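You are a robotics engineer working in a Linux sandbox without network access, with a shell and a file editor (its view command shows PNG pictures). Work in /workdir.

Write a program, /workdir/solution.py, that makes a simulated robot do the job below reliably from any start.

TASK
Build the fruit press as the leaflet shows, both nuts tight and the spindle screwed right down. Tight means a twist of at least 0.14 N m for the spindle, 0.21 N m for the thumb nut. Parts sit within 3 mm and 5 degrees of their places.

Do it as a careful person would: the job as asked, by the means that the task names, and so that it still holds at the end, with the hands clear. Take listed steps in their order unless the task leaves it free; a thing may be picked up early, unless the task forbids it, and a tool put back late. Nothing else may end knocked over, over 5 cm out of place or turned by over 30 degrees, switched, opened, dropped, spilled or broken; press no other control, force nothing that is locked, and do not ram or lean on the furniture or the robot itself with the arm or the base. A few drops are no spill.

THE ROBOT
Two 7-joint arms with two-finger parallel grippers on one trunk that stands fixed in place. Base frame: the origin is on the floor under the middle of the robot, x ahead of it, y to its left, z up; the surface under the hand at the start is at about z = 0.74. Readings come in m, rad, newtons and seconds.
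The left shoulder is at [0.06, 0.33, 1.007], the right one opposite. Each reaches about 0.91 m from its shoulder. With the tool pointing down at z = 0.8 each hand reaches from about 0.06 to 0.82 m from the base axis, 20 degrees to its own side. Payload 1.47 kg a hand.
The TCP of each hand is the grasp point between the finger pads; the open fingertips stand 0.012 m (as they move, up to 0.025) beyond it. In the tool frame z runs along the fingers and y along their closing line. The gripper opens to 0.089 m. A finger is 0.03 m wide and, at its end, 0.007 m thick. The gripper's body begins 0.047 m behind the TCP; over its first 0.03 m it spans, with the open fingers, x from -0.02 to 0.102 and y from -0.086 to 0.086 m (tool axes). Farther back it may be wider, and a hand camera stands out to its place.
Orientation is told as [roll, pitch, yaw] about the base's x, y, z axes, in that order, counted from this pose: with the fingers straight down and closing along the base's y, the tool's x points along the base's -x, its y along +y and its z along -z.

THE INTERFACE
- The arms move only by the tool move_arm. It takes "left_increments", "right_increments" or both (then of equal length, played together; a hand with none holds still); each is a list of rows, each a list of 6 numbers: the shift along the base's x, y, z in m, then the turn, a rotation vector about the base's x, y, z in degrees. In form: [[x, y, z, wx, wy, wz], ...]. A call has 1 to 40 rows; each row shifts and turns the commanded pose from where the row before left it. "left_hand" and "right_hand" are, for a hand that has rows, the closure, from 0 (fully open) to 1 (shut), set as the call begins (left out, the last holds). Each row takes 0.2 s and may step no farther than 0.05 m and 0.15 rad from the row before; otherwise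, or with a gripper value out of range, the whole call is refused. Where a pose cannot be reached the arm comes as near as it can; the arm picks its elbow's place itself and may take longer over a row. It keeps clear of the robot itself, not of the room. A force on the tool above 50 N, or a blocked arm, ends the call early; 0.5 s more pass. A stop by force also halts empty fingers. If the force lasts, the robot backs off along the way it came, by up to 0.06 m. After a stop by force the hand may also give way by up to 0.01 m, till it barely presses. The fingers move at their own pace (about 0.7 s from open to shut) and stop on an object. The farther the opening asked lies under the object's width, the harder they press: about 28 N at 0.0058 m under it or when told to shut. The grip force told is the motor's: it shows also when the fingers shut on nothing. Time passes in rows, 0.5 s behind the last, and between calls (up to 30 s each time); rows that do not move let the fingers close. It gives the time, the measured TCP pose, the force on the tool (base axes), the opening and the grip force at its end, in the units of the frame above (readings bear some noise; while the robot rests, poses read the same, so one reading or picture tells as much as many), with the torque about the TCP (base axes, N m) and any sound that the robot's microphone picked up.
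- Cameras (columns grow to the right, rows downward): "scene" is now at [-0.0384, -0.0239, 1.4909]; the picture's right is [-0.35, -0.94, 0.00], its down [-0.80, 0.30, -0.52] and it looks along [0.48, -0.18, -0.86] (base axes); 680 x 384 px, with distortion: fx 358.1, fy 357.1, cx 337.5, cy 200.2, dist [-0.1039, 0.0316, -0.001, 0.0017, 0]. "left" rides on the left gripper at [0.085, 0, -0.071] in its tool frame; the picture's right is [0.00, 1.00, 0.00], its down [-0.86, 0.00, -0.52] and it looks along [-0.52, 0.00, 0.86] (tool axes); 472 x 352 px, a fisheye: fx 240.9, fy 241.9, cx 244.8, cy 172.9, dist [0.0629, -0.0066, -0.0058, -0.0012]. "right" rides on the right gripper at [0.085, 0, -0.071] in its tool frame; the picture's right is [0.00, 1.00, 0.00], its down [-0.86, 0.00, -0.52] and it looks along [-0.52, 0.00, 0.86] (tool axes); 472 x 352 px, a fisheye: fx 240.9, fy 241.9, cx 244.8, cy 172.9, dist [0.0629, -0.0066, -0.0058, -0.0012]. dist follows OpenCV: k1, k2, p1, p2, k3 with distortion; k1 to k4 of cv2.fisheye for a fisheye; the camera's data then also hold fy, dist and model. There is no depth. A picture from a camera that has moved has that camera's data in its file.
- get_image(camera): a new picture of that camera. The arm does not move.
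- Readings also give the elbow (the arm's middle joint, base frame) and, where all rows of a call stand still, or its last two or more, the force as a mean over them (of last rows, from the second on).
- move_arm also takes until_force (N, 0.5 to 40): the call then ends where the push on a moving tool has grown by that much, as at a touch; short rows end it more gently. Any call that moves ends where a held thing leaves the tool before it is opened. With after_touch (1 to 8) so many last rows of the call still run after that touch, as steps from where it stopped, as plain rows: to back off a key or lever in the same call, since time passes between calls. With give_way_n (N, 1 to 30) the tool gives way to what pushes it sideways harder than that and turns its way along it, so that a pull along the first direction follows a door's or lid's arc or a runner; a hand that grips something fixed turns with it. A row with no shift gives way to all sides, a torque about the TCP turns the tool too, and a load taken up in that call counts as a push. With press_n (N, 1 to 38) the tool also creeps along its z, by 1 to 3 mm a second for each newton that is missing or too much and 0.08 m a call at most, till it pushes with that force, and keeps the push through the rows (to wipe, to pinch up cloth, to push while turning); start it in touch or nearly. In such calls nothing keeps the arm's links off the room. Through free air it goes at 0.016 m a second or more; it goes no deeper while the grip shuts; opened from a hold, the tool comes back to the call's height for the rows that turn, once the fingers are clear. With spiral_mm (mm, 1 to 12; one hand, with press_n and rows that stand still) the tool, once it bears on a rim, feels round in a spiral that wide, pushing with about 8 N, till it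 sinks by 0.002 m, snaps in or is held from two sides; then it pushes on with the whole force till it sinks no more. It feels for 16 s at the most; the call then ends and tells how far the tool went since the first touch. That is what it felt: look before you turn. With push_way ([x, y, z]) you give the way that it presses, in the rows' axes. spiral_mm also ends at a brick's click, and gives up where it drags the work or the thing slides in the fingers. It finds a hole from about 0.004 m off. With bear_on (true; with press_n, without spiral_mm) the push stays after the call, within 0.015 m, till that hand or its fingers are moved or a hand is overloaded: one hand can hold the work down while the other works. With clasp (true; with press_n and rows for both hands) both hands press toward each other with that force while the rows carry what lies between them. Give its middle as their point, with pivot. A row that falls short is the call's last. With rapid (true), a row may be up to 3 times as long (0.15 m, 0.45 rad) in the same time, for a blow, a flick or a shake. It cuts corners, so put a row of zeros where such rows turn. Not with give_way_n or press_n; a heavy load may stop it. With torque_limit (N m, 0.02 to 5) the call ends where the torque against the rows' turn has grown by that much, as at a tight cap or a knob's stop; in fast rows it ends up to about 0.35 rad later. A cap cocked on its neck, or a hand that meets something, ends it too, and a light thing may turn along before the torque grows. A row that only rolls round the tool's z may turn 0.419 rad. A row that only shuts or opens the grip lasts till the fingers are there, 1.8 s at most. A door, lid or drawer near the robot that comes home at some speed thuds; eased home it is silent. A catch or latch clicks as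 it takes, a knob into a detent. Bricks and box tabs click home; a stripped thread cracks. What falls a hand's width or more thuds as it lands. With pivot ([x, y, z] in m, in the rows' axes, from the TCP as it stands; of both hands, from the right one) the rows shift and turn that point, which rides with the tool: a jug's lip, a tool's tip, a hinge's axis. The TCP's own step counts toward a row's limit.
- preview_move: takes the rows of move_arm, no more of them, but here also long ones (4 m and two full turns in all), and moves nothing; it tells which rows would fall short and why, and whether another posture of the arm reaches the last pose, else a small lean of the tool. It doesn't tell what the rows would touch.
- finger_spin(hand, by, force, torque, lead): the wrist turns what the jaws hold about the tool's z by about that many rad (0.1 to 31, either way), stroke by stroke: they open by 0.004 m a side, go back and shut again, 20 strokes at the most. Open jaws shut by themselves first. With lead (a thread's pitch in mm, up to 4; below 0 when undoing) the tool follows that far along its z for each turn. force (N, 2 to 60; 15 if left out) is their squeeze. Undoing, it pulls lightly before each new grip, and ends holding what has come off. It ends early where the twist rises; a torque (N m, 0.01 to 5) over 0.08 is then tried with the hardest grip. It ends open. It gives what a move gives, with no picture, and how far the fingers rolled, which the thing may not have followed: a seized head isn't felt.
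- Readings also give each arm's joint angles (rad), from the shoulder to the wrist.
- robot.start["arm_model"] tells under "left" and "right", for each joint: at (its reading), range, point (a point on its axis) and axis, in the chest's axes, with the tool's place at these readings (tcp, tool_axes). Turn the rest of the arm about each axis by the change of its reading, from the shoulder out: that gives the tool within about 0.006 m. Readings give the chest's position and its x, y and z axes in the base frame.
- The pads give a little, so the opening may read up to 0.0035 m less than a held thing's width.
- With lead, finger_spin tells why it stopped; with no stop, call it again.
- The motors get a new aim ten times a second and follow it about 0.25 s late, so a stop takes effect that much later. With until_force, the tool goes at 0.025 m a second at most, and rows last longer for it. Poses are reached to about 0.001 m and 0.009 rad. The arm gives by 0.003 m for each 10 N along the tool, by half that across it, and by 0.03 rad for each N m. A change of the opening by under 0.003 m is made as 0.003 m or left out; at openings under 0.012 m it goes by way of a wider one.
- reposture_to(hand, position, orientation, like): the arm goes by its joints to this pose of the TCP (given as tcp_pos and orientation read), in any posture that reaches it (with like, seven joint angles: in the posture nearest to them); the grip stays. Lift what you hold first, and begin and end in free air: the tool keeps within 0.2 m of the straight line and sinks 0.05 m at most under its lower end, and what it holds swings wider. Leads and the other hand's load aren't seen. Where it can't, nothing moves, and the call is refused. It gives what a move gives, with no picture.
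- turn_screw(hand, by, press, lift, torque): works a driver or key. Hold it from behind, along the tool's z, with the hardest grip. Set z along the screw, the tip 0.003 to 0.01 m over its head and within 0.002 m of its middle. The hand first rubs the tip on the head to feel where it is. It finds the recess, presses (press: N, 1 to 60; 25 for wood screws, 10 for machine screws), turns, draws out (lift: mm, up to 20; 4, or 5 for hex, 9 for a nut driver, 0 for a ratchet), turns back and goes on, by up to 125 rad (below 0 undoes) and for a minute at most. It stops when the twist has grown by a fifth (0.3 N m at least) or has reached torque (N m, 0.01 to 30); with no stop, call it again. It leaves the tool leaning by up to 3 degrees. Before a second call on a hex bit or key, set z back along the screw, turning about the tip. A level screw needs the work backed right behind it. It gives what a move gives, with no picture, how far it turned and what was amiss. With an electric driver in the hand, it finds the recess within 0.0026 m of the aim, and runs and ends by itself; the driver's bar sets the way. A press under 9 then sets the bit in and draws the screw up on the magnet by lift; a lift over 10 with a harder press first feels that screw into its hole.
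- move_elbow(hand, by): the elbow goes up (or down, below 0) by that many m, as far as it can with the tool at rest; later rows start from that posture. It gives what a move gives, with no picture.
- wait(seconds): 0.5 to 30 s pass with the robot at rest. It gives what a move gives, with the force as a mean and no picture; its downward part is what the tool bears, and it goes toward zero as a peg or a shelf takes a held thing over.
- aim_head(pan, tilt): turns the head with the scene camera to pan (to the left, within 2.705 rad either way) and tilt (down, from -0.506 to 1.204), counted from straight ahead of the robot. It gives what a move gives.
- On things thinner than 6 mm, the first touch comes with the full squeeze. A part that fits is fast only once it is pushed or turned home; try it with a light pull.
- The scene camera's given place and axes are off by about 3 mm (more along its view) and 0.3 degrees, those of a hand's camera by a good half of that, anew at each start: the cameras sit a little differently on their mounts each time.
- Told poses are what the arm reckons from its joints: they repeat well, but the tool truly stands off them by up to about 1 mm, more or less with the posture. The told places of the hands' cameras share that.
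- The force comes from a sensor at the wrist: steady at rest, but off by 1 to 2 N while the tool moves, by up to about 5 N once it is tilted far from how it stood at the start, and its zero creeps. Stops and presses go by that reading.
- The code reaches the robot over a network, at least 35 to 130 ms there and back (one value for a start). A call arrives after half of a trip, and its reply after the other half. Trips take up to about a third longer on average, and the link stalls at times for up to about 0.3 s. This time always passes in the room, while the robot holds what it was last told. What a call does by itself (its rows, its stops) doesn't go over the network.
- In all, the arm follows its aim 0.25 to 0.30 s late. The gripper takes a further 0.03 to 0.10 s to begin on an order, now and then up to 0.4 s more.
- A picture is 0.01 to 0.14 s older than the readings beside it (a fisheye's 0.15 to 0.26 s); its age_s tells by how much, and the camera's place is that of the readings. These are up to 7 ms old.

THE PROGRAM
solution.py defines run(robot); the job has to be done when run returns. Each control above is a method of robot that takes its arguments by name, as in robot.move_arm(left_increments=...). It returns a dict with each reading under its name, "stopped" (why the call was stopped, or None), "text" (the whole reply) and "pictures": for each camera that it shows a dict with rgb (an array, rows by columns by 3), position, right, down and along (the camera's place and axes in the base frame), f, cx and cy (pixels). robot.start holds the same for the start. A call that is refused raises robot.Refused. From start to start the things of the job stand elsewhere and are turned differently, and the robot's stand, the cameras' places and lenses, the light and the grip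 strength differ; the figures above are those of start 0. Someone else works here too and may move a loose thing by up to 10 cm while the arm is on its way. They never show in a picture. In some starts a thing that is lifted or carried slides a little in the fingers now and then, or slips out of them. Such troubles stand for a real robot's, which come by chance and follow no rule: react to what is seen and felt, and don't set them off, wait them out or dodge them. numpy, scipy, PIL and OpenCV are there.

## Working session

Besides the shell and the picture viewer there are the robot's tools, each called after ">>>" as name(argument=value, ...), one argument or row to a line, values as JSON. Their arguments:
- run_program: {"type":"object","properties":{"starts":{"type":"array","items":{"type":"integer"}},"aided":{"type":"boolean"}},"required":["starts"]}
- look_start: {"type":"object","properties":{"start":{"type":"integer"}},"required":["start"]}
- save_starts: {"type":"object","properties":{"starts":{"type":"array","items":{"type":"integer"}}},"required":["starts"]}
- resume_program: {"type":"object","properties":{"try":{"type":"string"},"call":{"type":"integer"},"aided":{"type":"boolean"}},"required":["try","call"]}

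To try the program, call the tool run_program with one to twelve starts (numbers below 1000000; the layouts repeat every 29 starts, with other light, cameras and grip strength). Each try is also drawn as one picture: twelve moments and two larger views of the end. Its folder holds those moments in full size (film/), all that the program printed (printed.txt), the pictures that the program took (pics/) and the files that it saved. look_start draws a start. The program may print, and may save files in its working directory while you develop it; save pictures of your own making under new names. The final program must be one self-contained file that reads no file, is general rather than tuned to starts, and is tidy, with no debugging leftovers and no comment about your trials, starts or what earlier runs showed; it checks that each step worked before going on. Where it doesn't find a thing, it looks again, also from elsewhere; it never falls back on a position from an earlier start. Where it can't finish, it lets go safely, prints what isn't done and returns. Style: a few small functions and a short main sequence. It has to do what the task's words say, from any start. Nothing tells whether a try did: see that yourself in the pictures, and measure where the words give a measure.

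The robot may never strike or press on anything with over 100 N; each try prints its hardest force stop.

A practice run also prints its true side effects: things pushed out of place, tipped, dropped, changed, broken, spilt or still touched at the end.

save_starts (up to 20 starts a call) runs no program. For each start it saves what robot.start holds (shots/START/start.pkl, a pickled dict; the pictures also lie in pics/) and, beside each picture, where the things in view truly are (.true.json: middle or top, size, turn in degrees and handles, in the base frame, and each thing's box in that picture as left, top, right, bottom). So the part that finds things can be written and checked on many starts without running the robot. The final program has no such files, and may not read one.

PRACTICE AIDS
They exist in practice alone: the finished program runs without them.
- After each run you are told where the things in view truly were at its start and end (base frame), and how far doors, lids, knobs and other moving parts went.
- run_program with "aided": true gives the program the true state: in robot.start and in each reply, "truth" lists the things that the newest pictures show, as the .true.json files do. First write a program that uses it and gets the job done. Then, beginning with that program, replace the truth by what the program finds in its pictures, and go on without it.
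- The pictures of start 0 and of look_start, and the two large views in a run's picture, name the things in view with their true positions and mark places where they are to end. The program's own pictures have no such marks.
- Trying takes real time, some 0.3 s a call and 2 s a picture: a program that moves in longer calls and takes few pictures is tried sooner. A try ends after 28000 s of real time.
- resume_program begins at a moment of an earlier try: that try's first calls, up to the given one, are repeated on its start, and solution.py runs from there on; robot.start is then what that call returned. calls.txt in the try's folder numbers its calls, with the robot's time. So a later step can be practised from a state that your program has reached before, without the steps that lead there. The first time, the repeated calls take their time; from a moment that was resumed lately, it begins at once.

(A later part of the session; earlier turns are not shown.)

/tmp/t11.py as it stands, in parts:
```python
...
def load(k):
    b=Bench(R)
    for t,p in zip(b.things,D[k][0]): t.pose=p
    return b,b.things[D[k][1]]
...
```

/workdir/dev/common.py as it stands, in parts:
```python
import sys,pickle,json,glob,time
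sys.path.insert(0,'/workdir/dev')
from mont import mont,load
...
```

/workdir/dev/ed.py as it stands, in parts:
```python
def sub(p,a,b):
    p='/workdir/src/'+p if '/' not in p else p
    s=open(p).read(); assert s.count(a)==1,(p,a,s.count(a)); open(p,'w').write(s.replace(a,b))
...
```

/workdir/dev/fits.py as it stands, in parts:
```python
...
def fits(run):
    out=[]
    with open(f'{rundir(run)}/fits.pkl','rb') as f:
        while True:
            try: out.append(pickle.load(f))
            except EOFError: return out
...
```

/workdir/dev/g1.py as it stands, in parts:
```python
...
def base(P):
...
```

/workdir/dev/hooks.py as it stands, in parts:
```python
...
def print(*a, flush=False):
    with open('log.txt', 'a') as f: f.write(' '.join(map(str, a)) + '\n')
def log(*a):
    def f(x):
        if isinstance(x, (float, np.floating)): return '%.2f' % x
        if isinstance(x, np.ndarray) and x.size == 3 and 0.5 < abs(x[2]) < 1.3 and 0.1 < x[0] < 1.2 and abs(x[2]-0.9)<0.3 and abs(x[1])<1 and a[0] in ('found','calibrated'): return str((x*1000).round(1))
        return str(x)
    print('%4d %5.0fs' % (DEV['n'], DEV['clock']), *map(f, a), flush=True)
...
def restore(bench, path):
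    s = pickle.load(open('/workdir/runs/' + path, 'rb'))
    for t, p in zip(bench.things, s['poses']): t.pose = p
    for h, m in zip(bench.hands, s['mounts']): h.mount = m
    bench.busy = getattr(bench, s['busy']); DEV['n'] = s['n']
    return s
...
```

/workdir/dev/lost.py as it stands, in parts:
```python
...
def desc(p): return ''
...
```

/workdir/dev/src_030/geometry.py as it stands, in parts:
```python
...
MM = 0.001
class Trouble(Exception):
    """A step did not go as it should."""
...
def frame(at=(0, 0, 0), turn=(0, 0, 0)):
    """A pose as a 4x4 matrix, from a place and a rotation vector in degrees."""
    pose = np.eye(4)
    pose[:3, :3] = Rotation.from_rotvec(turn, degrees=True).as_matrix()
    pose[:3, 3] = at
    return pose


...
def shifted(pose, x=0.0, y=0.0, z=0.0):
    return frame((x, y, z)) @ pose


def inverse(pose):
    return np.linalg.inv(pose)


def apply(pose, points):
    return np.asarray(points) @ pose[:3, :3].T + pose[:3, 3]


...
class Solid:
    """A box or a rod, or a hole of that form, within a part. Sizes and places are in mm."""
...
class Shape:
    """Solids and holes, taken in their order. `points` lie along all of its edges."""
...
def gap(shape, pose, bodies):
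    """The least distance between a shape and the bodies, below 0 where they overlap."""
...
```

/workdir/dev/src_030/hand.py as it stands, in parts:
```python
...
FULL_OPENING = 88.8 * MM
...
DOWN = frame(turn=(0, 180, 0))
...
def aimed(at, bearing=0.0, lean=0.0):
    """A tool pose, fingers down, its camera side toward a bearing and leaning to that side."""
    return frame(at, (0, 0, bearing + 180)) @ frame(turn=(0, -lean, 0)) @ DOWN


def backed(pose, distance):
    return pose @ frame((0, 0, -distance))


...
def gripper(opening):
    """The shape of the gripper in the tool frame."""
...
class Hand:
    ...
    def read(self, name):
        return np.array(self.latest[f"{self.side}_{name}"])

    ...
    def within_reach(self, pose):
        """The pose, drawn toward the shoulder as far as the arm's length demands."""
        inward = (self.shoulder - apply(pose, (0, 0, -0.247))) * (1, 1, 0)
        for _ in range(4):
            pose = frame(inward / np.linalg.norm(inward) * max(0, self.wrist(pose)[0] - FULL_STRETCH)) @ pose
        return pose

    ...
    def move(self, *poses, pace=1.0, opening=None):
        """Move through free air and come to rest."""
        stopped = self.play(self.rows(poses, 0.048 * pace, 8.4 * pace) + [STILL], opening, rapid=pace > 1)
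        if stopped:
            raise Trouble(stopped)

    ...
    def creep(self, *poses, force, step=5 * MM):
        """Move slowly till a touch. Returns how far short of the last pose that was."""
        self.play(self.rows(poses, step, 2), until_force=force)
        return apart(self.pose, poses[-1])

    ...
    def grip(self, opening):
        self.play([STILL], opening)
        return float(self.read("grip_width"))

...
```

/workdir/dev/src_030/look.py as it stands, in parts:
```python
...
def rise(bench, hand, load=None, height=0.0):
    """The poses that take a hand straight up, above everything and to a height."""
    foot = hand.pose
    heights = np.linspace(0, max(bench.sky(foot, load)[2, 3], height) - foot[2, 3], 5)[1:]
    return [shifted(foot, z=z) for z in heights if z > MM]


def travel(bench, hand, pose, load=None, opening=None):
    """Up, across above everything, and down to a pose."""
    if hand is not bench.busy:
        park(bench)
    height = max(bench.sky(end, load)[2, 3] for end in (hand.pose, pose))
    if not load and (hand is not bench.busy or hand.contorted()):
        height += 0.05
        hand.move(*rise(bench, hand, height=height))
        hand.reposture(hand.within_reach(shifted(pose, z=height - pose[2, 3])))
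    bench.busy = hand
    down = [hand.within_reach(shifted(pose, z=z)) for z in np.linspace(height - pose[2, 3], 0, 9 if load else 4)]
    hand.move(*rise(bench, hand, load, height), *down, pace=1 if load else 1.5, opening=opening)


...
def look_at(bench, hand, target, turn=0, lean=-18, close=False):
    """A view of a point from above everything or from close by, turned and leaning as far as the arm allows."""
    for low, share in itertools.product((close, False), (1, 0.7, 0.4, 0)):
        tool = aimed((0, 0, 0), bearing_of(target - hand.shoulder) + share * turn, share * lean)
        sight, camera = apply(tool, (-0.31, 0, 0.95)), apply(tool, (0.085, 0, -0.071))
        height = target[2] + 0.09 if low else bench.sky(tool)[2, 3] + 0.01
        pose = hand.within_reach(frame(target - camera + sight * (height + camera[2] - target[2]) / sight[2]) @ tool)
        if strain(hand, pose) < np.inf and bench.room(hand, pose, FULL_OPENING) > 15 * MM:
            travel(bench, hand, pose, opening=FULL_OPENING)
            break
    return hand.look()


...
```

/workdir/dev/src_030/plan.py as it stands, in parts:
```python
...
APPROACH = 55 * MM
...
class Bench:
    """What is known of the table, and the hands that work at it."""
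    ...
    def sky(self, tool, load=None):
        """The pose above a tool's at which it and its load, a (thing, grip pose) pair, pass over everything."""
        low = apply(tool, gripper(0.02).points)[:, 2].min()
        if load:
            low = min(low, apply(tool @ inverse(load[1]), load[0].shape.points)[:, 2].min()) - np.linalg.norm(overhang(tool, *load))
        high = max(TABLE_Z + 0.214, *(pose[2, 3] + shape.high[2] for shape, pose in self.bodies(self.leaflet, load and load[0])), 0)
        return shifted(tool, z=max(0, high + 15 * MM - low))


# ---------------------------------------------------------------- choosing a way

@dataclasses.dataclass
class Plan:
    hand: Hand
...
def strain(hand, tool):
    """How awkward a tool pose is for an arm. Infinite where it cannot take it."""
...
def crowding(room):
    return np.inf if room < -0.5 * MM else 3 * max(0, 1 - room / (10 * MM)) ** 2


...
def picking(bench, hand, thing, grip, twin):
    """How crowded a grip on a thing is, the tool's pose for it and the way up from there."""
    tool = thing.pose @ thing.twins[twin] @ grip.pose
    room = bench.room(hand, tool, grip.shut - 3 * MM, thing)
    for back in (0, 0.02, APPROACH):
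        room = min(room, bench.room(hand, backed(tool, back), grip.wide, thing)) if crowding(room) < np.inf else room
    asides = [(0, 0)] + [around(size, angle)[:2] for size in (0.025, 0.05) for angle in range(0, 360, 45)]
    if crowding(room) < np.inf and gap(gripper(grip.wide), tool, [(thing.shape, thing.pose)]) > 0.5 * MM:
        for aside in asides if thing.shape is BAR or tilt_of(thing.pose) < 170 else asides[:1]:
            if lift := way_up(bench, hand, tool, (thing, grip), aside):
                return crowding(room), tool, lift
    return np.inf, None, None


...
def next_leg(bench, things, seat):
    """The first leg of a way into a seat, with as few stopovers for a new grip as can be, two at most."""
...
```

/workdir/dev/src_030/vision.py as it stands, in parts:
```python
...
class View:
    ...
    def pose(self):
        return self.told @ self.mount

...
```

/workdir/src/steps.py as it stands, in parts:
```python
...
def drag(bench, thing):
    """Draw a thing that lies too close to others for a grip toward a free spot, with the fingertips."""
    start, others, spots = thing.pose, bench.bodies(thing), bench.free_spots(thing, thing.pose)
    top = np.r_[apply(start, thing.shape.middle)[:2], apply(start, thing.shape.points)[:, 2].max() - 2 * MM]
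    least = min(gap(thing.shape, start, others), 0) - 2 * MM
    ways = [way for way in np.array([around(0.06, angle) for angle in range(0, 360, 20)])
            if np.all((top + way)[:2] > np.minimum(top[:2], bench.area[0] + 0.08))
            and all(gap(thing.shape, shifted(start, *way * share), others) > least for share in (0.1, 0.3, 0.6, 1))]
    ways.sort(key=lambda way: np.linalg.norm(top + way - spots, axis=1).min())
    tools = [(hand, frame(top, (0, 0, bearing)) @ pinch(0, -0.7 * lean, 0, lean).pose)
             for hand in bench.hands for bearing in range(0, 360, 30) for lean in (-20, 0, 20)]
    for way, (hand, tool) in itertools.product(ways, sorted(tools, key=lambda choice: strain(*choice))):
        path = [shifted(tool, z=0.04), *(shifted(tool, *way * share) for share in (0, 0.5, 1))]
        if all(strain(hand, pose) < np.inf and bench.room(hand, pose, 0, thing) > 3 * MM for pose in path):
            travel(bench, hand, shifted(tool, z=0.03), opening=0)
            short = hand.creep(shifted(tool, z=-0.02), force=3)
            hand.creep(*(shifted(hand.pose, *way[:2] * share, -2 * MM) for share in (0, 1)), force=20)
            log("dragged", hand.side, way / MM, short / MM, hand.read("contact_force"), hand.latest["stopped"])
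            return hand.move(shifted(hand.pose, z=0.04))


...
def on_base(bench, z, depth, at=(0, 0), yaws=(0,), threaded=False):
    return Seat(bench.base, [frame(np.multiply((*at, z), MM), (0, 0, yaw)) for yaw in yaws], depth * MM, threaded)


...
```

```bash
cd /workdir; cat dev/hooks.py dev/tail.py dev/build.sh dev/off.py dev/ed.py; grep -n -B3 -A3 "force" runs/030_start2/log.txt | tail -80
```

```text
import pickle, sys, time, traceback, os
np.set_printoptions(precision=2, suppress=True, linewidth=200)
DEV = dict(n=0, views=0, clock=0, fits=[])
def print(*a, flush=False):
    with open('log.txt', 'a') as f: f.write(' '.join(map(str, a)) + '\n')
def log(*a):
    def f(x):
        if isinstance(x, (float, np.floating)): return '%.2f' % x
        if isinstance(x, np.ndarray) and x.size == 3 and 0.5 < abs(x[2]) < 1.3 and 0.1 < x[0] < 1.2 and abs(x[2]-0.9)<0.3 and abs(x[1])<1 and a[0] in ('found','calibrated'): return str((x*1000).round(1))
        return str(x)
    print('%4d %5.0fs' % (DEV['n'], DEV['clock']), *map(f, a), flush=True)
def desc(p):
    g=p.grip.pose; tip=apply(g,(0,0,finger_reach(p.grip.width)))*1000
    lean=np.degrees(np.arcsin(-g[2,0]))
    return '%s x%.0f z%.0f lean%.0f c%.1f tw%.0f/%.0f st%.2f'%(p.hand.side[0],tip[0],tip[2]-15*abs(g[2,0]),lean,p.grip.cost,p.hand.wrist(p.pick)[1],p.hand.wrist(p.goal@g)[1],p.hand.wrist(p.pick)[0])
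_call = Hand.call
def call(self, control, **k):
    DEV['n'] += 1
    r = _call(self, control, **k)
    DEV['clock'] = r.get('clock', DEV['clock'])
    with open('trace.txt', 'a') as f:
        s = self.side
        kk = {a: (len(b) if a.endswith('increments') else b) for a, b in k.items() if a not in ('like',)}
        f.write(f"{DEV['n']} {DEV['clock']:.1f} {control} {kk} -> {r.get(s+'_tcp_pos')} O{r.get(s+'_orientation')} F{r.get(s+'_contact_force')} M{r.get(s+'_moment')} w{r.get(s+'_grip_width')} q{r.get(s+'_joint angles')} {r.get('stopped') or ''} {[(a,b) for a,b in r.items() if not a.startswith(('left_','right_','chest','head','clock','text','pictures','stopped','truth'))]}\n")
    return r
Hand.call = call
_look = Hand.look
def look(self):
    v = _look(self); v.n = DEV['n']; v.tool = self.pose
    os.makedirs('v', exist_ok=True)
    pickle.dump(dict(pic=v.lens, mount=v.mount, tool=self.pose, width=float(self.read('grip_width')), truth=self.latest.get('truth')), open(f'v/{v.n}.pkl', 'wb'))
    return v
Hand.look = look
SHAPES = {id(v): k for k, v in list(globals().items()) if isinstance(v, Shape)}
_fit = fit
def fit(views, shape, pose, others=(), *a, **k):
    out = _fit(views, shape, pose, others, *a, **k)
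    with open('fits.pkl', 'ab') as f:
        pickle.dump(dict(views=[v.n for v in views], mount=views[0].mount, nimg=len(views[0].images), shape=SHAPES.get(id(shape),'RACK'), guess=pose, pose=out[0], match=out[1], a=a, k=k,
                         others=[(SHAPES.get(id(s)), p) for s, p in others if id(s) in SHAPES]), f)
    return out
def save(bench, tag, **extra):
    pickle.dump(dict(poses=[t.pose for t in bench.things], mounts=[h.mount for h in bench.hands], busy=bench.busy.side, n=DEV['n'], **extra), open(f'state_{tag}.pkl', 'wb'))
    log('SAVED', tag)
def restore(bench, path):
    s = pickle.load(open('/workdir/runs/' + path, 'rb'))
    for t, p in zip(bench.things, s['poses']): t.pose = p
    for h, m in zip(bench.hands, s['mounts']): h.mount = m
    bench.busy = getattr(bench, s['busy']); DEV['n'] = s['n']
    return s
def extras(r): return [l for l in r['text'].split('\n') if not l.startswith(('left_','chest','head','clock','right_el','right_joint a','right_tcp','right_ori','right_mean','right_grip','right_cont','right joints'))]


def true_gap(hand, thing, pose, here):
    mid = (hand.pose @ inverse(here) @ pose @ thing.middle)[:3, 3]
    t = [t for t in hand.latest.get('truth') or [] if thing.name.split()[-1] in t['name']]
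    if not t: return ''
    t = min(t, key=lambda t: np.linalg.norm(t['centre'] - mid))
    return 'TRUE %s tilt %s/%.1f' % (pose[:3, :3].T @ (t['centre'] - mid) * 1000, t.get('tilt'), 180 - tilt_of(pose))


_run = run
def run(robot):
    try: _run(robot)
    except BaseException as e:
        print(traceback.format_exc()); sys.stdout.write('CRASH %r\n' % e)
cd /workdir; cat src/geometry.py src/parts.py src/vision.py src/search.py src/hand.py src/plan.py src/look.py src/steps.py dev/hooks.py ${1:-src/main.py} dev/tail.py > solution.py; python -c "import ast;ast.parse(open('solution.py').read())"
import sys; sys.path.insert(0,'/workdir')
import solution as S
from solution import *
import builtins, glob
print=builtins.print
S.print=lambda *a,**k: builtins.print(*a)
class R: start={}
def bench_of(path):
    b=Bench(R); restore(b,path)
    sp=b.spindle; sp.pose=shifted(sp.pose,z=max(0,TABLE_Z-apply(sp.pose,SPINDLE.points)[:,2].min()))
    return b
def sim(b,things,seat,verbose=True):
    out=[]
    for _ in range(4):
        t=time.time(); 
        try: p=next_leg(b,things,seat)
        except Trouble: return None,out+['NONE %.0fs'%(time.time()-t)]
        out.append(desc(p)+' w%.0f'%(p.grip.width*1000)+(' ->%s %s'%(p.seat.anchor.name,p.goal[:2,3]) if p.seat is not seat else '')+' %.1fs'%(time.time()-t)); p.thing.pose=p.goal; b.busy=p.hand
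        if p.seat is seat: return p.thing,out
        things=[p.thing]
def whole(b,only=None):
    def one(things,seat,tag):
        th,out=sim(b,things,seat)
        if th is None: things[0].pose=seat.anchor.pose@seat.places[0]
        if only is None or len(out)>1 or th is None or things[0].name in only: print('  ',things[0].name,tag,' || '.join(out))
        return th or things[0]
    one([b.plate],on_base(b,34,16),''); one([b.block],on_base(b,48,28),'')
    loose=list(b.staves)
    for a in (0, 30, 90, 270, 60, 330, 300, 120, 150, 180, 210, 240):
        ch=loose if a>30 else [s for s in loose if b.staves.index(s) in (2,3,8,9)]
        loose.remove(one(ch,on_base(b,34,16,around(55,a)[:2],[a+90]),a))
    one([b.black_hoop],on_base(b,50,94),''); one([b.red_hoop],on_base(b,126,18),''); one([b.bar],on_base(b,184,30,yaws=[90]),'')
    one([b.nuts[0]],on_base(b,208,6,(0,-100)),''); one([b.nuts[1]],on_base(b,208,6,(0,100)),'')
    one([b.spindle],on_base(b,198,2,yaws=range(0,180,20)),'')
if __name__=='__main__':
    for r in sys.argv[2:]:
        print(r); whole(bench_of(r+'/state_survey.pkl'),None if sys.argv[1]=='all' else sys.argv[1].split(','))
def sub(p,a,b):
    p='/workdir/src/'+p if '/' not in p else p
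    s=open(p).read(); assert s.count(a)==1,(p,a,s.count(a)); open(p,'w').write(s.replace(a,b))
def between(p,a,b,new):
    p='/workdir/src/'+p if '/' not in p else p
    s=open(p).read(); i=s.index(a); j=s.index(b,i) if b else len(s); open(p,'w').write(s[:i]+new+s[j:])
169- 527   843s anchor 0.59 [0.18 0.2  0.07] [0.  0.  0.1]
170- 530   848s mouth [ 0.44  0.29 -5.58] [-0.03  0.15  0.16] [ 0.6 -0.4 -0.3]
171- 531   865s felt [ 0.24  0.19 -0.58] [-0.2 -2.   5.5] None ['right_moment: [0.03, 0.2, 0.02]', 'the right tool went since the first touch: [-0.0003, -0.0001, -0.0011]']
172: 532   866s pulled 8.01 [ 0.7 -0.7 -0.2] stopped in row 5 (right hand): the force on the tool changed by as much as was asked; the commanded pose now lies on the row's line, as far along as the tool got
173- 535   869s sits thumb nut 0.83 [0.28 0.64 0.24] [ 0.08 -0.01  0.01]
174- 535   869s SAVED thumb_nut
175- 541   879s axis 0.73 [ -0.28 -99.96 207.54]
--
206- 624  1292s found spindle 0.69+0.72 [ 344.87 -233.47  751.76] t88 0.66+0.71 [ 344.83 -233.42  751.58] t88
207- 630  1305s found spindle 0.72+0.67 [ 344.97 -233.37  751.73] t88 0.70+0.63 [ 344.97 -233.44  751.65] t88
208- 630  1305s PLAN spindle table [ 575.38 -262.11  746.44] r x-1 z5 lean-84 c4.5 tw6/37 st0.23
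209:spindle: stopped in row 6 (right hand): the force on the tool passed its limit at 208 N (the readings are from after the stop); the commanded pose is now the measured one
210- 635  1327s found spindle 0.69+0.66 [ 345.15 -233.11  751.54] t87 0.69+0.65 [ 345.07 -233.03  751.22] t87
211- 641  1340s found spindle 0.72+0.67 [ 344.83 -233.12  751.66] t88 0.70+0.63 [ 344.82 -233.11  751.53] t88
212- 641  1340s PLAN spindle table [ 575.38 -262.11  746.44] r x-1 z5 lean-84 c4.5 tw7/37 st0.23
213:spindle: stopped in row 6 (right hand): the force on the tool passed its limit at 195 N (the readings are from after the stop); the commanded pose is now the measured one
214- 646  1364s found spindle 0.72+0.69 [ 344.99 -233.07  751.16] t86 0.70+0.69 [ 345.06 -233.04  750.89] t85
215- 652  1377s found spindle 0.72+0.68 [ 344.77 -233.05  751.72] t88 0.70+0.66 [ 344.76 -233.06  751.73] t89
216- 652  1377s PLAN spindle table [ 575.38 -262.11  746.44] r x-1 z5 lean-84 c4.5 tw6/37 st0.23
217:spindle: stopped in row 6 (right hand): the force on the tool passed its limit at 159 N (the readings are from after the stop); the commanded pose is now the measured one
218- 657  1400s found spindle 0.73+0.71 [ 344.82 -233.1   751.59] t88 0.71+0.70 [ 344.79 -233.02  751.41] t87
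219- 663  1413s found spindle 0.72+0.67 [ 344.74 -233.13  751.89] t89 0.70+0.64 [ 344.75 -233.11  751.75] t89
220- 663  1413s PLAN spindle table [ 575.38 -262.11  746.44] r x-1 z5 lean-84 c4.5 tw6/37 st0.24
221:spindle: stopped in row 6 (right hand): the force on the tool passed its limit at 147 N (the readings are from after the stop); the commanded pose is now the measured one
222- 668  1437s found spindle 0.69+0.67 [ 344.84 -232.88  751.63] t87 0.66+0.66 [ 344.71 -232.74  751.55] t88
223- 674  1450s found spindle 0.70+0.68 [ 344.76 -233.01  751.93] t89 0.68+0.65 [ 344.79 -233.01  751.93] t89
224- 674  1450s PLAN spindle table [ 575.38 -262.11  746.44] r x-1 z5 lean-84 c4.5 tw6/37 st0.24
225:spindle: stopped in row 6 (right hand): the force on the tool passed its limit at 116 N (the readings are from after the stop); the commanded pose is now the measured one
226- 679  1474s found spindle 0.69+0.67 [ 344.98 -233.03  751.21] t86 0.71+0.65 [ 344.93 -232.87  751.35] t87
227- 685  1487s found spindle 0.72+0.67 [ 344.73 -233.02  751.84] t89 0.70+0.64 [ 344.78 -233.12  751.76] t89
228- 685  1487s PLAN spindle table [ 575.38 -262.11  746.44] r x33 z58 lean0 c8.0 tw-85/-54 st0.24
--
237- 720  1572s anchor 0.55 [ 0.33 -0.48 -0.33] [ 0.    0.   -0.01]
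238- 725  1578s mouth [-0.94  0.53 -2.29] [ 0.03 -0.25  0.23] [-1.5 -1.2 -0.5]
239- 726  1594s felt [-1.24  1.03 -1.49] [-0.9 -1.  -0.5] stopped in row 2 (right hand): it sank and bears again, or is held from two sides; the commanded pose is now the measured one ['right_moment: [0.16, -0.13, -0.1]', 'the right tool went since the first touch: [-0.0002, 0.0002, -0.0012]', 'stops so far: 5, the hardest at 208 N', 'stopped in row 2 (right hand): it sank and bears again, or is held from two sides; the commanded pose is now the measured one']
240: 727  1595s pulled 7.90 [-1.7 -2.  -1.6] stopped in row 4 (right hand): the force on the tool changed by as much as was asked; the commanded pose now lies on the row's line, as far along as the tool got
241- 730  1597s sits spindle 0.76 [ 0.09  0.24 -1.11] [-1.08 -0.16 -4.68]
242- 730  1597s SAVED spindle
243- 738  1612s axis 0.58 [ -0.11   0.17 198.75]
```

```bash
cd /workdir; sed -n '628,634p' runs/030_start2/trace.txt | cut -c1-420; python - <<'E'
import pickle,numpy as np
np.set_printoptions(precision=3,suppress=True)
s=pickle.load(open('/workdir/runs/030_start2/state_thumb_nut.pkl','rb'))
print(s['poses'][1][:3,3]); print(s['poses'][-1])
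E
ls runs/030_start2 | head -30
```

```text
628 1300.8 get_image {'camera': 'right'} -> None ONone FNone MNone wNone qNone  [('taken', '')]
629 1304.9 move_arm {'right_increments': 17, 'rapid': True, 'right_hand': 0.0} -> [0.3417, -0.212, 1.0077] O[-0.004, 0.002, -1.417] F[0.2, -0.8, -0.3] M[0.12, 0.03, -0.02] w0.0888 q[0.543, -0.597, -0.119, 2.456, -0.066, 1.283, -1.262]  [("right joints allow a turn about the tool's z of", [5.76, -3.142])]
630 1304.9 get_image {'camera': 'right'} -> None ONone FNone MNone wNone qNone  [('taken', '')]
631 1322.9 move_arm {'right_increments': 15, 'rapid': True, 'right_hand': 0.0} -> [0.3122, -0.2441, 1.0111] O[0.002, 0.217, -2.817] F[0.3, -0.8, 0.0] M[0.1, 0.04, 0.0] w0.0888 q[0.169, -0.974, 0.117, 2.704, 0.12, 1.194, -0.11]  [("right joints allow a turn about the tool's z of", [3.84, -4.538])]
632 1322.9 get_image {'camera': 'right'} -> None ONone FNone MNone wNone qNone  [('taken', '')]
633 1324.7 move_arm {'right_increments': 6, 'rapid': True, 'right_hand': 0.6846846846846847} -> [0.3403, -0.2392, 0.8695] O[-0.037, -0.087, -2.733] F[-1.5, -1.3, 0.6] M[0.19, -0.16, -0.02] w0.0276 q[0.168, -0.391, 0.131, 2.705, 0.096, 0.918, -0.183] stopped in row 6 (right hand): the force on the tool passed its limit at 208 N (the readings are from after the stop); the commanded pose is now the measured one [("right
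634 1327.4 move_arm {'right_increments': 10, 'rapid': True, 'right_hand': 0.0} -> [0.3061, -0.249, 1.0094] O[0.0, 0.122, -2.826] F[0.1, -0.6, 0.0] M[0.08, 0.02, -0.02] w0.0888 q[0.161, -0.908, 0.115, 2.649, 0.103, 1.276, -0.101]  [("right joints allow a turn about the tool's z of", [4.014, -4.538]), ('stops so far', '1, the hardest at 208 N')]
[ 0.466 -0.121  0.739]
[[ 0.394  0.036  0.918  0.314]
 [-0.919  0.002  0.394 -0.246]
 [ 0.012 -0.999  0.034  0.751]
 [ 0.     0.     0.     1.   ]]
calls.txt
film
film.png
fits.pkl
log.txt
pics
printed.txt
solution.py
state_black_hoop.pkl
state_block.pkl
state_crossbar.pkl
state_plate.pkl
state_red_hoop.pkl
state_spindle.pkl
state_staves.pkl
state_survey.pkl
state_thumb_nut.pkl
trace.txt
v
```

```bash
cd /workdir; grep -l "passed its limit" runs/02[6-9]_*/trace.txt runs/030_*/trace.txt; cat > /tmp/e1.py <<'E'
import sys; sys.path.insert(0,'/workdir/dev')
from ed import *
sub('plan.py','''        return shifted(tool, z=max(0, high + 15 * MM - low))
''','''        return shifted(tool, z=max(0, high + 15 * MM - low))

    def descent(self, hand, tool, load=None):
        """The poses from a tool's sky straight down to it."""
        drop = (self.sky(tool, load) - tool)[2, 3]
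        return [hand.within_reach(shifted(tool, z=z)) for z in np.linspace(drop, 0, int(drop / 0.02 + 0.99) + 1)]
''')
sub('plan.py','''    for back in (0, 0.02, APPROACH):
        room = min(room, bench.room(hand, backed(tool, back), grip.wide, thing)) if crowding(room) < np.inf else room
''','''    for pose in [tool, backed(tool, 0.02), *bench.descent(hand, backed(tool, APPROACH))[::-1]]:
        room = min(room, bench.room(hand, pose, grip.wide, thing)) if crowding(room) < np.inf else room
''')
sub('look.py','''    """Up, across above everything, and down to a pose."""''','''    """Up, across above everything, and gently down to a pose."""''')
sub('look.py','''    down = [hand.within_reach(shifted(pose, z=z)) for z in np.linspace(height - pose[2, 3], 0, 9 if load else 4)]
    hand.move(*rise(bench, hand, load, height), *down, pace=1 if load else 1.5, opening=opening)
''','''    above, (sky, *down) = hand.within_reach(shifted(pose, z=height - pose[2, 3])), bench.descent(hand, pose, load)
    hand.move(*rise(bench, hand, load, height), above, sky, pace=1 if load else 1.5, opening=opening)
    if down and hand.creep(*down, force=8) > 5 * MM:
        raise Trouble("something is in the way")
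''')
sub('look.py','''        if strain(hand, pose) < np.inf and bench.room(hand, pose, FULL_OPENING) > 15 * MM:
''','''        if strain(hand, pose) < np.inf and all(bench.room(hand, step, FULL_OPENING) > 15 * MM for step in bench.descent(hand, pose)):
''')
sub('steps.py','''        path = [shifted(tool, z=0.04), *(shifted(tool, *way * share) for share in (0, 0.5, 1))]
        if all(strain(hand, pose) < np.inf and bench.room(hand, pose, 0, thing) > 3 * MM for pose in path):
''','''        path = [shifted(tool, *way * share) for share in (0, 0.5, 1)]
        if (all(strain(hand, pose) < np.inf for pose in path)
                and all(bench.room(hand, step, 0, thing) > 3 * MM for pose in path for step in bench.descent(hand, pose)[::-1])):
''')
E
python /tmp/e1.py; sh dev/build.sh; cd /tmp; (OMP_NUM_THREADS=1 python -u /workdir/dev/off.py spindle 019_start0 023_start{1,2,5,6} 026_start{3,4,7,8,21,22,23,24,25} > /tmp/o1.txt 2>&1 &) ; OMP_NUM_THREADS=1 timeout 560 python -u /workdir/dev/off.py spindle 026_start{26,27,28} 024_start{9..20} > /tmp/o2.txt 2>&1; cat /tmp/o1.txt /tmp/o2.txt | cut -c1-220
```

```text
runs/029_start24/trace.txt
runs/030_start2/trace.txt
019_start0
   spindle  r x0 z11 lean-64 c3.0 tw-12/-86 st0.21 w14 1.3s
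023_start1
   spindle  r x-33 z58 lean0 c8.2 tw4/-79 st0.17 w14 ->table [ 0.41 -0.37] 7.4s || r x0 z8 lean-55 c2.5 tw6/74 st0.43 w14 0.9s
023_start2
   spindle  r x0 z5 lean-84 c4.5 tw4/-61 st0.23 w14 ->table [ 0.58 -0.18] 9.4s || r x0 z8 lean-55 c2.5 tw-51/70 st0.55 w14 1.0s
023_start5
   spindle  r x-33 z58 lean0 c8.2 tw-4/-55 st0.23 w14 ->table [ 0.57 -0.23] 11.6s || r x0 z8 lean-55 c2.5 tw30/69 st0.59 w14 0.9s
023_start6
   spindle  r x-33 z57 lean-0 c8.0 tw-57/42 st0.23 w14 ->table [ 0.52 -0.33] 8.2s || r x0 z8 lean-55 c2.5 tw-37/84 st0.51 w14 0.9s
026_start3
   stave 300 r x-1 z86 lean-15 c0.9 tw33/38 st0.60 w12 ->rack [0.55 0.08] 1.2s || r x0 z99 lean0 c1.7 tw35/17 st0.58 w12 0.4s
   stave 240 l x4 z87 lean0 c0.7 tw-83/-75 st0.55 w12 ->rack [0.55 0.05] 1.5s || r x0 z99 lean0 c1.7 tw37/-44 st0.55 w12 0.9s
   spindle  r x0 z47 lean0 c0.0 tw76/1 st0.24 w24 0.0s
026_start4
   spindle  r x0 z47 lean0 c0.0 tw44/-10 st0.25 w24 0.1s
026_start7
   spindle  r x0 z8 lean-55 c2.5 tw13/68 st0.42 w14 0.9s
026_start8
   stave 240 l x0 z87 lean0 c0.7 tw-80/-69 st0.60 w12 ->rack [ 0.57 -0.03] 1.7s || r x0 z99 lean0 c1.7 tw45/-45 st0.53 w12 1.0s
   spindle  r x-0 z8 lean-55 c2.5 tw-108/42 st0.32 w14 1.0s
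026_start21
   spindle  r x-0 z8 lean-55 c2.5 tw43/-69 st0.26 w14 0.8s
026_start22
   stave 300 l x-4 z87 lean0 c0.7 tw-87/-70 st0.60 w12 ->rack [0.61 0.02] 1.5s || r x0 z99 lean0 c1.7 tw48/23 st0.58 w12 0.5s
   stave 240 l x-4 z87 lean0 c0.7 tw-81/-70 st0.61 w12 ->rack [0.61 0.02] 1.5s || r x0 z99 lean0 c1.7 tw48/-37 st0.58 w12 0.7s
   spindle  r x33 z58 lean0 c8.2 tw1/-35 st0.52 w14 ->table [ 0.65 -0.41] 13.1s || r x-0 z11 lean-64 c3.0 tw47/13 st0.60 w14 1.4s
026_start23
   spindle  r x0 z47 lean0 c0.0 tw-47/2 st0.16 w24 0.0s
026_start24
   spindle  r x-0 z8 lean-55 c2.5 tw-25/-60 st0.42 w14 0.9s
026_start25
   spindle  r x0 z47 lean0 c0.0 tw-70/-4 st0.17 w24 0.0s
026_start26
   spindle  r x33 z58 lean0 c8.0 tw-47/-38 st0.30 w14 ->table [ 0.57 -0.41] 9.1s || r x0 z8 lean-55 c2.5 tw46/70 st0.55 w14 0.9s
026_start27
   spindle  r x0 z47 lean0 c0.0 tw-48/-9 st0.21 w24 0.1s
026_start28
   spindle  r x-33 z58 lean0 c8.2 tw38/-42 st0.23 w14 ->table [ 0.53 -0.36] 9.2s || r x0 z8 lean-55 c2.5 tw41/-78 st0.51 w14 0.9s
024_start9
   spindle  r x0 z17 lean-84 c4.5 tw-40/-16 st0.19 w14 ->table [ 0.51 -0.22] 9.2s || r x0 z8 lean-55 c2.5 tw-11/68 st0.54 w14 0.9s
024_start10
   spindle  r x-0 z8 lean-55 c2.5 tw-108/63 st0.16 w14 0.6s
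024_start11
   spindle  r x-0 z11 lean-64 c3.0 tw99/-73 st0.24 w14 5.4s
024_start12
   spindle  r x-1 z17 lean84 c6.0 tw-146/86 st0.24 w14 ->table [ 0.54 -0.26] 8.9s || r x0 z8 lean-55 c2.5 tw-79/73 st0.41 w14 0.9s
024_start13
   spindle  r x-0 z8 lean-55 c2.5 tw-49/-59 st0.33 w14 1.0s
024_start14
   stave 0 l x3 z86 lean-15 c0.9 tw-75/9 st0.60 w12 ->table [ 0.52 -0.27] 12.0s || r x0 z87 lean0 c2.0 tw38/-14 st0.39 w22 0.8s
   stave 60 l x3 z86 lean-15 c0.9 tw-76/-40 st0.53 w12 ->table [ 0.52 -0.27] 2.8s || r x0 z99 lean0 c1.7 tw83/-49 st0.40 w12 0.8s
   stave 330 l x4 z87 lean0 c0.7 tw112/-58 st0.63 w12 ->rack [0.68 0.04] 4.8s || r x-5 z92 lean-15 c1.6 tw71/52 st0.63 w12 0.8s
   stave 300 l x-4 z87 lean0 c0.7 tw-66/34 st0.57 w12 ->table [0.52 0.03] 2.9s || r x0 z99 lean0 c1.7 tw-38/20 st0.51 w12 0.4s
   stave 240 l x0 z87 lean-15 c2.1 tw32/-61 st0.62 w22 ->table [0.52 0.03] 2.3s || r x0 z99 lean0 c1.7 tw-38/-41 st0.51 w12 0.8s
   spindle  r x0 z47 lean0 c0.0 tw-66/5 st0.39 w24 0.0s
024_start15
   spindle  r x0 z11 lean-64 c3.0 tw-123/75 st0.16 w14 0.8s
024_start16
   spindle  r x-33 z57 lean-0 c8.0 tw34/43 st0.41 w14 ->table [ 0.57 -0.33] 8.7s || r x0 z8 lean-55 c2.5 tw-38/70 st0.56 w14 0.9s
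024_start17
   stave 0 l x0 z87 lean0 c0.7 tw-54/-15 st0.62 w12 ->table [0.62 0.01] 10.4s || r x0 z87 lean0 c2.0 tw14/-15 st0.58 w22 0.8s
   stave 60 l x-1 z86 lean-15 c0.9 tw-56/-16 st0.60 w12 ->table [0.62 0.01] 5.4s || r x0 z99 lean0 c1.7 tw-76/-49 st0.58 w12 0.9s
   stave 330 l x-4 z87 lean0 c0.7 tw-48/-15 st0.58 w12 ->table [0.62 0.01] 6.7s || r x-4 z99 lean0 c1.7 tw-76/48 st0.58 w12 1.1s
   stave 300 l x-4 z87 lean0 c0.7 tw-46/-15 st0.60 w12 ->table [0.62 0.01] 4.6s || r x0 z99 lean0 c1.7 tw-76/19 st0.58 w12 0.4s
   stave 210 l x-1 z86 lean-15 c0.9 tw-52/-48 st0.64 w12 ->rack [0.69 0.03] 0.7s || l x3 z98 lean-15 c2.5 tw-47/-15 st0.58 w12 0.2s
   stave 240 r x-0 z80 lean-35 c5.6 tw-9/59 st0.57 w22 ->table [ 0.72 -0.32] 2.0s || r x0 z99 lean0 c1.7 tw-46/-42 st0.59 w12 0.7s
   spindle  r x0 z47 lean0 c0.0 tw5/4 st0.38 w24 0.1s
024_start18
   stave 240 l x4 z87 lean0 c0.7 tw-76/-67 st0.55 w12 ->rack [0.56 0.05] 1.4s || r x0 z99 lean0 c1.7 tw45/-44 st0.56 w12 0.9s
   spindle  r x0 z11 lean-64 c3.0 tw54/61 st0.30 w14 1.0s
024_start19
   spindle  r x0 z8 lean-55 c2.5 tw-35/70 st0.31 w14 0.9s
024_start20
   spindle  r x0 z47 lean0 c0.0 tw47/10 st0.17 w24 0.1s
```

```bash
cd /workdir; grep "passed its limit" runs/029_start24/trace.txt | cut -c1-400; cat > /tmp/c1.py <<'E'
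import sys; sys.path.insert(0,'/workdir/dev')
from off import *
b=Bench(R); restore(b,'030_start2/state_thumb_nut.pkl')
fs=[]
with open('/workdir/runs/030_start2/fits.pkl','rb') as f:
    while True:
        try: fs.append(pickle.load(f))
        except EOFError: break
c=[f for f in fs if f['shape']=='SPINDLE' and max(f['views'])<=632 and len(f['views'])>2]
b.spindle.pose=c[-1]['pose']; 
for f in c[-4:]: print(f['views'],f['pose'][:3,3],f['match'])
b.nuts[1].pose=b.base.pose@frame((0,0.1,0.2))
print([ (t.name,t.pose[:3,3]*1000) for t in (b.bar,*b.nuts)])
h=b.right
tool=frame([0.3403,-0.2392,0.8695],Rotation.from_euler('xyz',[-0.037,-0.087,-2.733]).as_rotvec(degrees=True))@DOWN
for z in range(60,-70,-10):
    print(z, b.room(h,shifted(tool,z=z*MM),0.028,b.spindle)*1000, [ (t.name, round(gap(gripper(0.028),shifted(tool,z=z*MM),[(t.shape,t.pose)])*1000,1)) for t in (b.bar,b.nuts[0],b.base)])
for f in c[-4:]:
    b.spindle.pose=f['pose']
    p=next_leg(b,[b.spindle],on_base(b,198,2,yaws=range(0,180,20))); print(desc(p), p.pick[:3,3], [round(b.room(h,q,p.grip.wide,b.spindle)*1000) for q in b.descent(h,backed(p.pick,APPROACH))])
E
cd /tmp; python /tmp/c1.py
```

```text
33 86.0 move_arm {'right_increments': 12, 'press_n': 7, 'push_way': [0, 0, -1]} -> [0.299, -0.4654, 0.7867] O[0.0, -0.346, 2.614] F[-0.4, -0.1, 0.9] M[0.02, -0.08, -0.03] w0.0099 q[-0.897, -0.021, 0.38, 2.632, 0.014, 0.876, -0.002] stopped in row 4 (right hand): the force on the tool passed its limit at 50 N (the readings are from after the stop); the commanded pose is now the measured one [("righ
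[624, 626, 628, 630] [ 0.31 -0.25  0.75] 0.6681457732568759
[624, 626, 628, 630] [ 0.33 -0.24  0.74] 0.22339558353215683
[624, 626, 628, 630] [ 0.31 -0.25  0.75] 0.632755724710446
[624, 626, 628, 630] [ 0.33 -0.23  0.74] 0.24489904893614878
[('crossbar', array([ 466.17, -121.32,  922.52])), ('thumb nut', array([ 465.8 , -221.28,  939.7 ])), ('thumb nut', array([466.25, -21.32, 938.52]))]
60 20.0 [('crossbar', 20.0), ('thumb nut', 20.0), ('base', 20.0)]
50 16.443078527836132 [('crossbar', 20.0), ('thumb nut', np.float64(16.4)), ('base', 20.0)]
40 9.390784219477064 [('crossbar', 20.0), ('thumb nut', np.float64(9.4)), ('base', 20.0)]
30 7.72841008253634 [('crossbar', np.float64(14.3)), ('thumb nut', np.float64(7.7)), ('base', np.float64(18.9))]
20 6.113446053817884 [('crossbar', np.float64(6.1)), ('thumb nut', np.float64(7.0)), ('base', np.float64(18.1))]
10 4.134967253595416 [('crossbar', np.float64(4.1)), ('thumb nut', np.float64(6.0)), ('base', np.float64(17.2))]
0 3.401785097059795 [('crossbar', np.float64(3.4)), ('thumb nut', np.float64(5.7)), ('base', np.float64(15.4))]
-10 2.302536762222446 [('crossbar', np.float64(2.3)), ('thumb nut', np.float64(5.9)), ('base', np.float64(14.6))]
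-20 1.9361206506100237 [('crossbar', np.float64(1.9)), ('thumb nut', np.float64(11.9)), ('base', np.float64(13.7))]
-30 2.078511007150691 [('crossbar', np.float64(2.1)), ('thumb nut', np.float64(18.5)), ('base', np.float64(12.9))]
-40 5.468702147498891 [('crossbar', np.float64(8.1)), ('thumb nut', 20.0), ('base', np.float64(13.0))]
-50 5.12765824857718 [('crossbar', np.float64(18.0)), ('thumb nut', 20.0), ('base', np.float64(13.0))]
-60 4.639292118416613 [('crossbar', 20.0), ('thumb nut', 20.0), ('base', np.float64(13.0))]
r x-1 z5 lean-84 c4.5 tw6/37 st0.23 [ 0.33 -0.24  0.77] [20, 20, 20, 20, 20, 11, 7, 6, 5, 6]
r x33 z58 lean0 c8.2 tw-68/-47 st0.24 [ 0.4  -0.25  0.78] [20, 20, 20, 20, 20, 19, 16, 18, 18, 20]
r x0 z5 lean-84 c4.5 tw9/-15 st0.24 [ 0.33 -0.24  0.77] [20, 20, 20, 20, 17, 5, 3, 1, 0, 9]
r x33 z58 lean-0 c8.2 tw83/29 st0.22 [ 0.39 -0.24  0.77] [20, 20, 20, 20, 20, 20, 20, 20, 20, 17]
```

```bash
cd /workdir; ls dev; ls runs/030_start2/film; grep "passed its limit" runs/030_start2/trace.txt | cut -c1-260; cat start0/pics/000_scene.json
```

```text
P.pkl
P2.pkl
T.sh
a.png
a29.png
a34.png
an.py
b.png
bases.pkl
build.sh
cam.py
common.py
dr.py
e1.py
e2.py
e3.py
e4.py
ed.py
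fits.py
found0.pkl
found1.pkl
found2.pkl
found3.pkl
found4.pkl
found5.pkl
found6.pkl
found7.pkl
found8.pkl
found9.pkl
g1.py
g2.py
g3.py
g4.py
geofit.py
hooks.py
ih.py
lg.sh
lib0.py
lost.py
m0.png
m1.png
m2.png
m3.png
m4.png
m_drop.py
m_end.py
m_prev.py
m_rec.py
mont.py
ms.py
off.py
raw.py
rk.py
s0.png
slip.py
sm.py
sp.py
src_022
src_024
src_026
src_027
src_028
src_030
src_bak1
sv.py
t1.py
t2.py
t3.py
t4.py
t5.py
tail.py
top.py
tri.py
tune.py
00_0s.png
01_37s.png
02_117s.png
03_171s.png
04_250s.png
05_393s.png
06_542s.png
07_831s.png
08_1035s.png
09_1287s.png
10_1593s.png
11_1788s.png
633 1324.7 move_arm {'right_increments': 6, 'rapid': True, 'right_hand': 0.6846846846846847} -> [0.3403, -0.2392, 0.8695] O[-0.037, -0.087, -2.733] F[-1.5, -1.3, 0.6] M[0.19, -0.16, -0.02] w0.0276 q[0.168, -0.391, 0.131, 2.705, 0.096, 0.918, -0.183] stopped in
644 1361.0 move_arm {'right_increments': 6, 'rapid': True, 'right_hand': 0.6846846846846847} -> [0.3407, -0.2391, 0.8676] O[-0.052, -0.072, -2.735] F[0.2, -0.8, -0.4] M[0.12, 0.04, -0.02] w0.0281 q[0.07, -0.405, 0.22, 2.719, 0.164, 0.902, -0.243] stopped in ro
655 1397.6 move_arm {'right_increments': 6, 'rapid': True, 'right_hand': 0.6846846846846847} -> [0.3395, -0.2375, 0.8682] O[-0.028, -0.089, -2.735] F[-1.0, -0.4, -0.4] M[0.1, -0.08, 0.06] w0.0283 q[-0.035, -0.408, 0.346, 2.705, 0.19, 0.925, -0.25] stopped in r
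666 1434.3 move_arm {'right_increments': 6, 'rapid': True, 'right_hand': 0.6846846846846847} -> [0.3408, -0.2381, 0.8718] O[-0.044, -0.091, -2.737] F[-1.2, -1.1, -0.1] M[0.12, -0.1, -0.03] w0.0281 q[-0.131, -0.421, 0.428, 2.691, 0.248, 0.949, -0.304] stopped i
677 1471.5 move_arm {'right_increments': 6, 'rapid': True, 'right_hand': 0.6846846846846847} -> [0.3409, -0.2376, 0.8738] O[-0.039, -0.105, -2.735] F[0.2, -0.7, -0.4] M[0.08, 0.04, -0.03] w0.0276 q[-0.223, -0.435, 0.522, 2.676, 0.283, 0.979, -0.333] stopped in
{"position": [-0.0384, -0.0239, 1.4909], "right": [-0.3516, -0.9362, 0.0], "down": [-0.8012, 0.3009, -0.5172], "along": [0.4842, -0.1818, -0.8559], "f": 358.1, "cx": 337.5, "cy": 200.2, "fy": 357.1, "dist": [-0.1039, 0.0316, -0.001, 0.0017, 0], "model": "radial", "age_s": 0.041}
```

View /workdir/runs/030_start2/film.png

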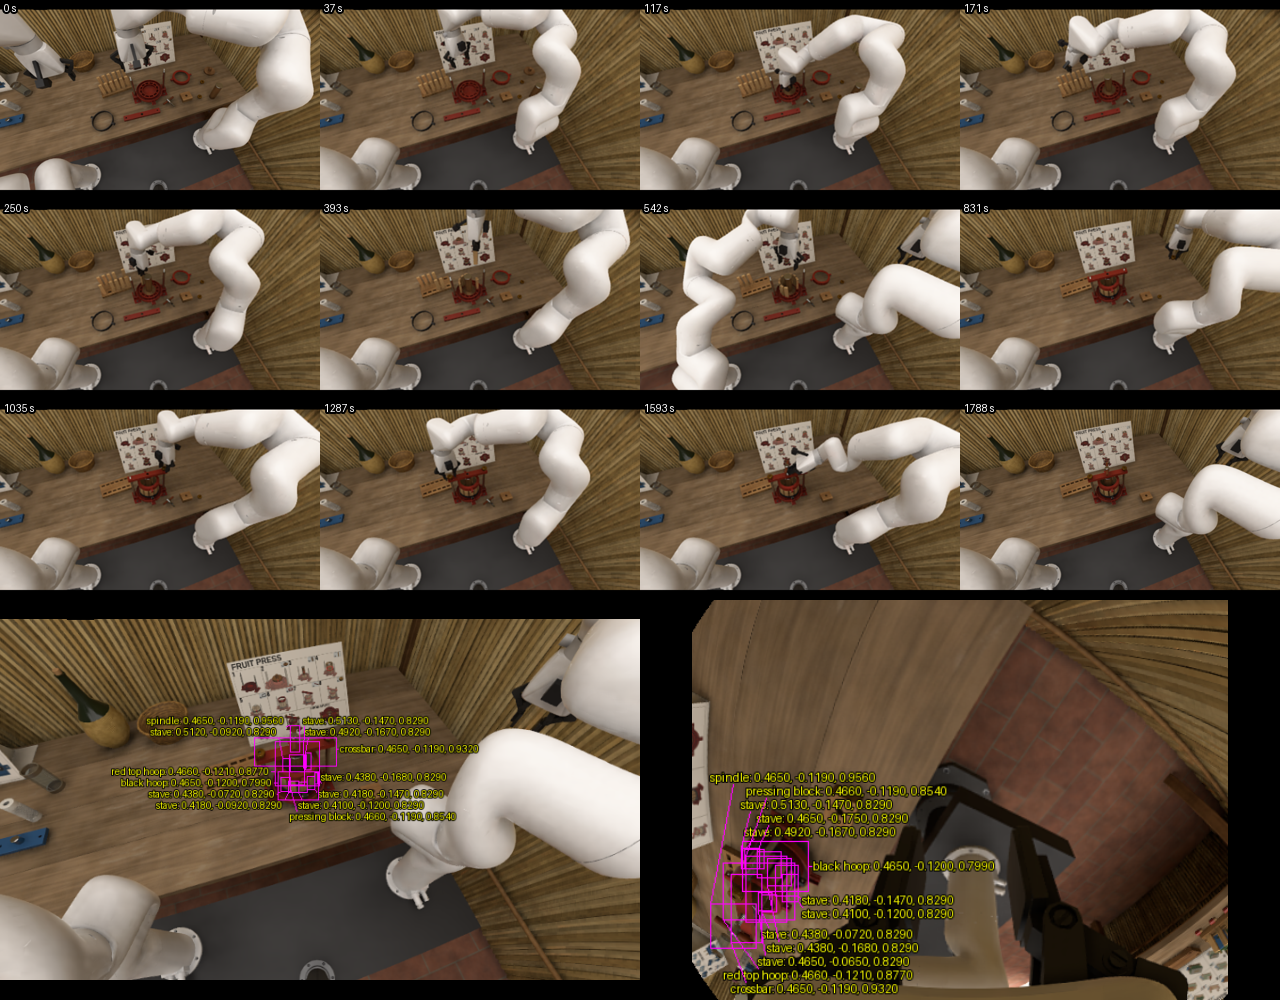

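```bash
cd /workdir; cat > dev/m_probe.py <<'E'


def run(robot):
    bench = Bench(robot); restore(bench, '030_start0/state_survey.pkl')
    hand = bench.right; bench.busy = bench.left
    top = apply(bench.base.pose, (0, -0.1, 0.214))
    stud = Shape(Solid(7, (-30, 0)))
    probes = [(x, 0) for x in (45, 60, 75, 90, 100, 105, 110, 115, 120)] + [(x, y) for x in (60, 80, 98) for y in (14, 19, 23, 27, 32)] + [(90, -19), (90, -23), (90, -27)]
    probes += [(-x, 0) for x in (27, 35, 45, 55, 65)] + [(0, y) for y in (55, 62, 68, 74)] + [(30, 50), (-30, 50), (38, 30), (-38, 30)]
    for x, y in probes:
        def tool(bearing, depth):
            t = aimed((0, 0, 0), bearing)
            return frame(top - apply(t, (x * MM, y * MM, -depth))) @ t
        def cost(b):
            t = tool(b, 0.125)
            return strain(hand, t) + crowding(bench.room(hand, t, 0.02, bench.base)) + 30 * (t[1, 3] - top[1])
        b = min(range(0, 360, 15), key=cost)
        travel(bench, hand, tool(b, -0.04), opening=0.02)
        hand.move(tool(b, 0.0))
        hand.creep(tool(b, 0.125), force=3, step=3 * MM)
        got = -apply(inverse(hand.pose), top)[2] / MM
        model = next((d for d in range(0, 126) if gap(gripper(0.02), tool(b, d * MM), [(stud, frame(top))]) < 0), None)
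        log('probe', x, y, 'touch at', got, 'model', model, hand.read('contact_force'), hand.read('moment'))
        hand.move(tool(b, -0.04), pace=0.6)
E
sh dev/build.sh dev/m_probe.py
```

```text
(no output)
```

>>> run_program(
  starts=[0],
  aided=true,
)

```text
start 0: the program ran to its end; ended at 525 s after 186 calls; force stops 0; side effects: none; picture: runs/031_start0/film.png
truly, at the start (base frame, m): stave middle [0.476, 0.187, 0.801], turned -78.0 degrees; stave middle [0.554, 0.168, 0.801], turned -78.0 degrees; stave middle [0.497, 0.087, 0.801], turned -78.0 degrees; stave middle [0.568, 0.101, 0.801], turned -78.0 degrees; stave middle [0.54, 0.234, 0.801], turned -78.0 degrees; stave middle [0.49, 0.12, 0.801], turned -78.0 degrees; stave middle [0.574, 0.068, 0.801], turned -78.0 degrees; stave middle [0.504, 0.053, 0.801], turned -78.0 degrees; stave middle [0.547, 0.201, 0.801], turned -78.0 degrees; stave middle [0.47, 0.22, 0.801], turned -78.0 degrees; stave middle [0.561, 0.135, 0.801], turned -78.0 degrees; stave middle [0.483, 0.153, 0.801], turned -78.0 degrees; black hoop middle [0.301, 0.11, 0.749], turned -82.0 degrees; red top hoop middle [0.475, -0.402, 0.75], turned -84.0 degrees; pressing plate middle [0.332, -0.646, 0.761], turned -139.0 degrees; pressing block middle [0.476, -0.551, 0.806], turned 106.0 degrees
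truly, at the end (base frame, m): stave middle [0.476, 0.187, 0.801], turned -78.0 degrees; stave middle [0.554, 0.168, 0.801], turned -78.0 degrees; stave middle [0.497, 0.087, 0.801], turned -78.0 degrees; stave middle [0.568, 0.101, 0.801], turned -78.0 degrees; stave middle [0.54, 0.234, 0.801], turned -78.0 degrees; stave middle [0.49, 0.12, 0.801], turned -78.0 degrees; stave middle [0.574, 0.068, 0.801], turned -78.0 degrees; stave middle [0.504, 0.053, 0.801], turned -78.0 degrees; stave middle [0.547, 0.201, 0.801], turned -78.0 degrees; stave middle [0.47, 0.22, 0.801], turned -78.0 degrees; stave middle [0.561, 0.135, 0.801], turned -78.0 degrees; stave middle [0.483, 0.153, 0.801], turned -78.0 degrees; black hoop middle [0.301, 0.11, 0.749], turned -82.0 degrees; red top hoop middle [0.475, -0.402, 0.75], turned -84.0 degrees; pressing plate middle [0.332, -0.646, 0.761], turned -139.0 degrees; pressing block middle [0.476, -0.551, 0.806], turned 106.0 degrees
```

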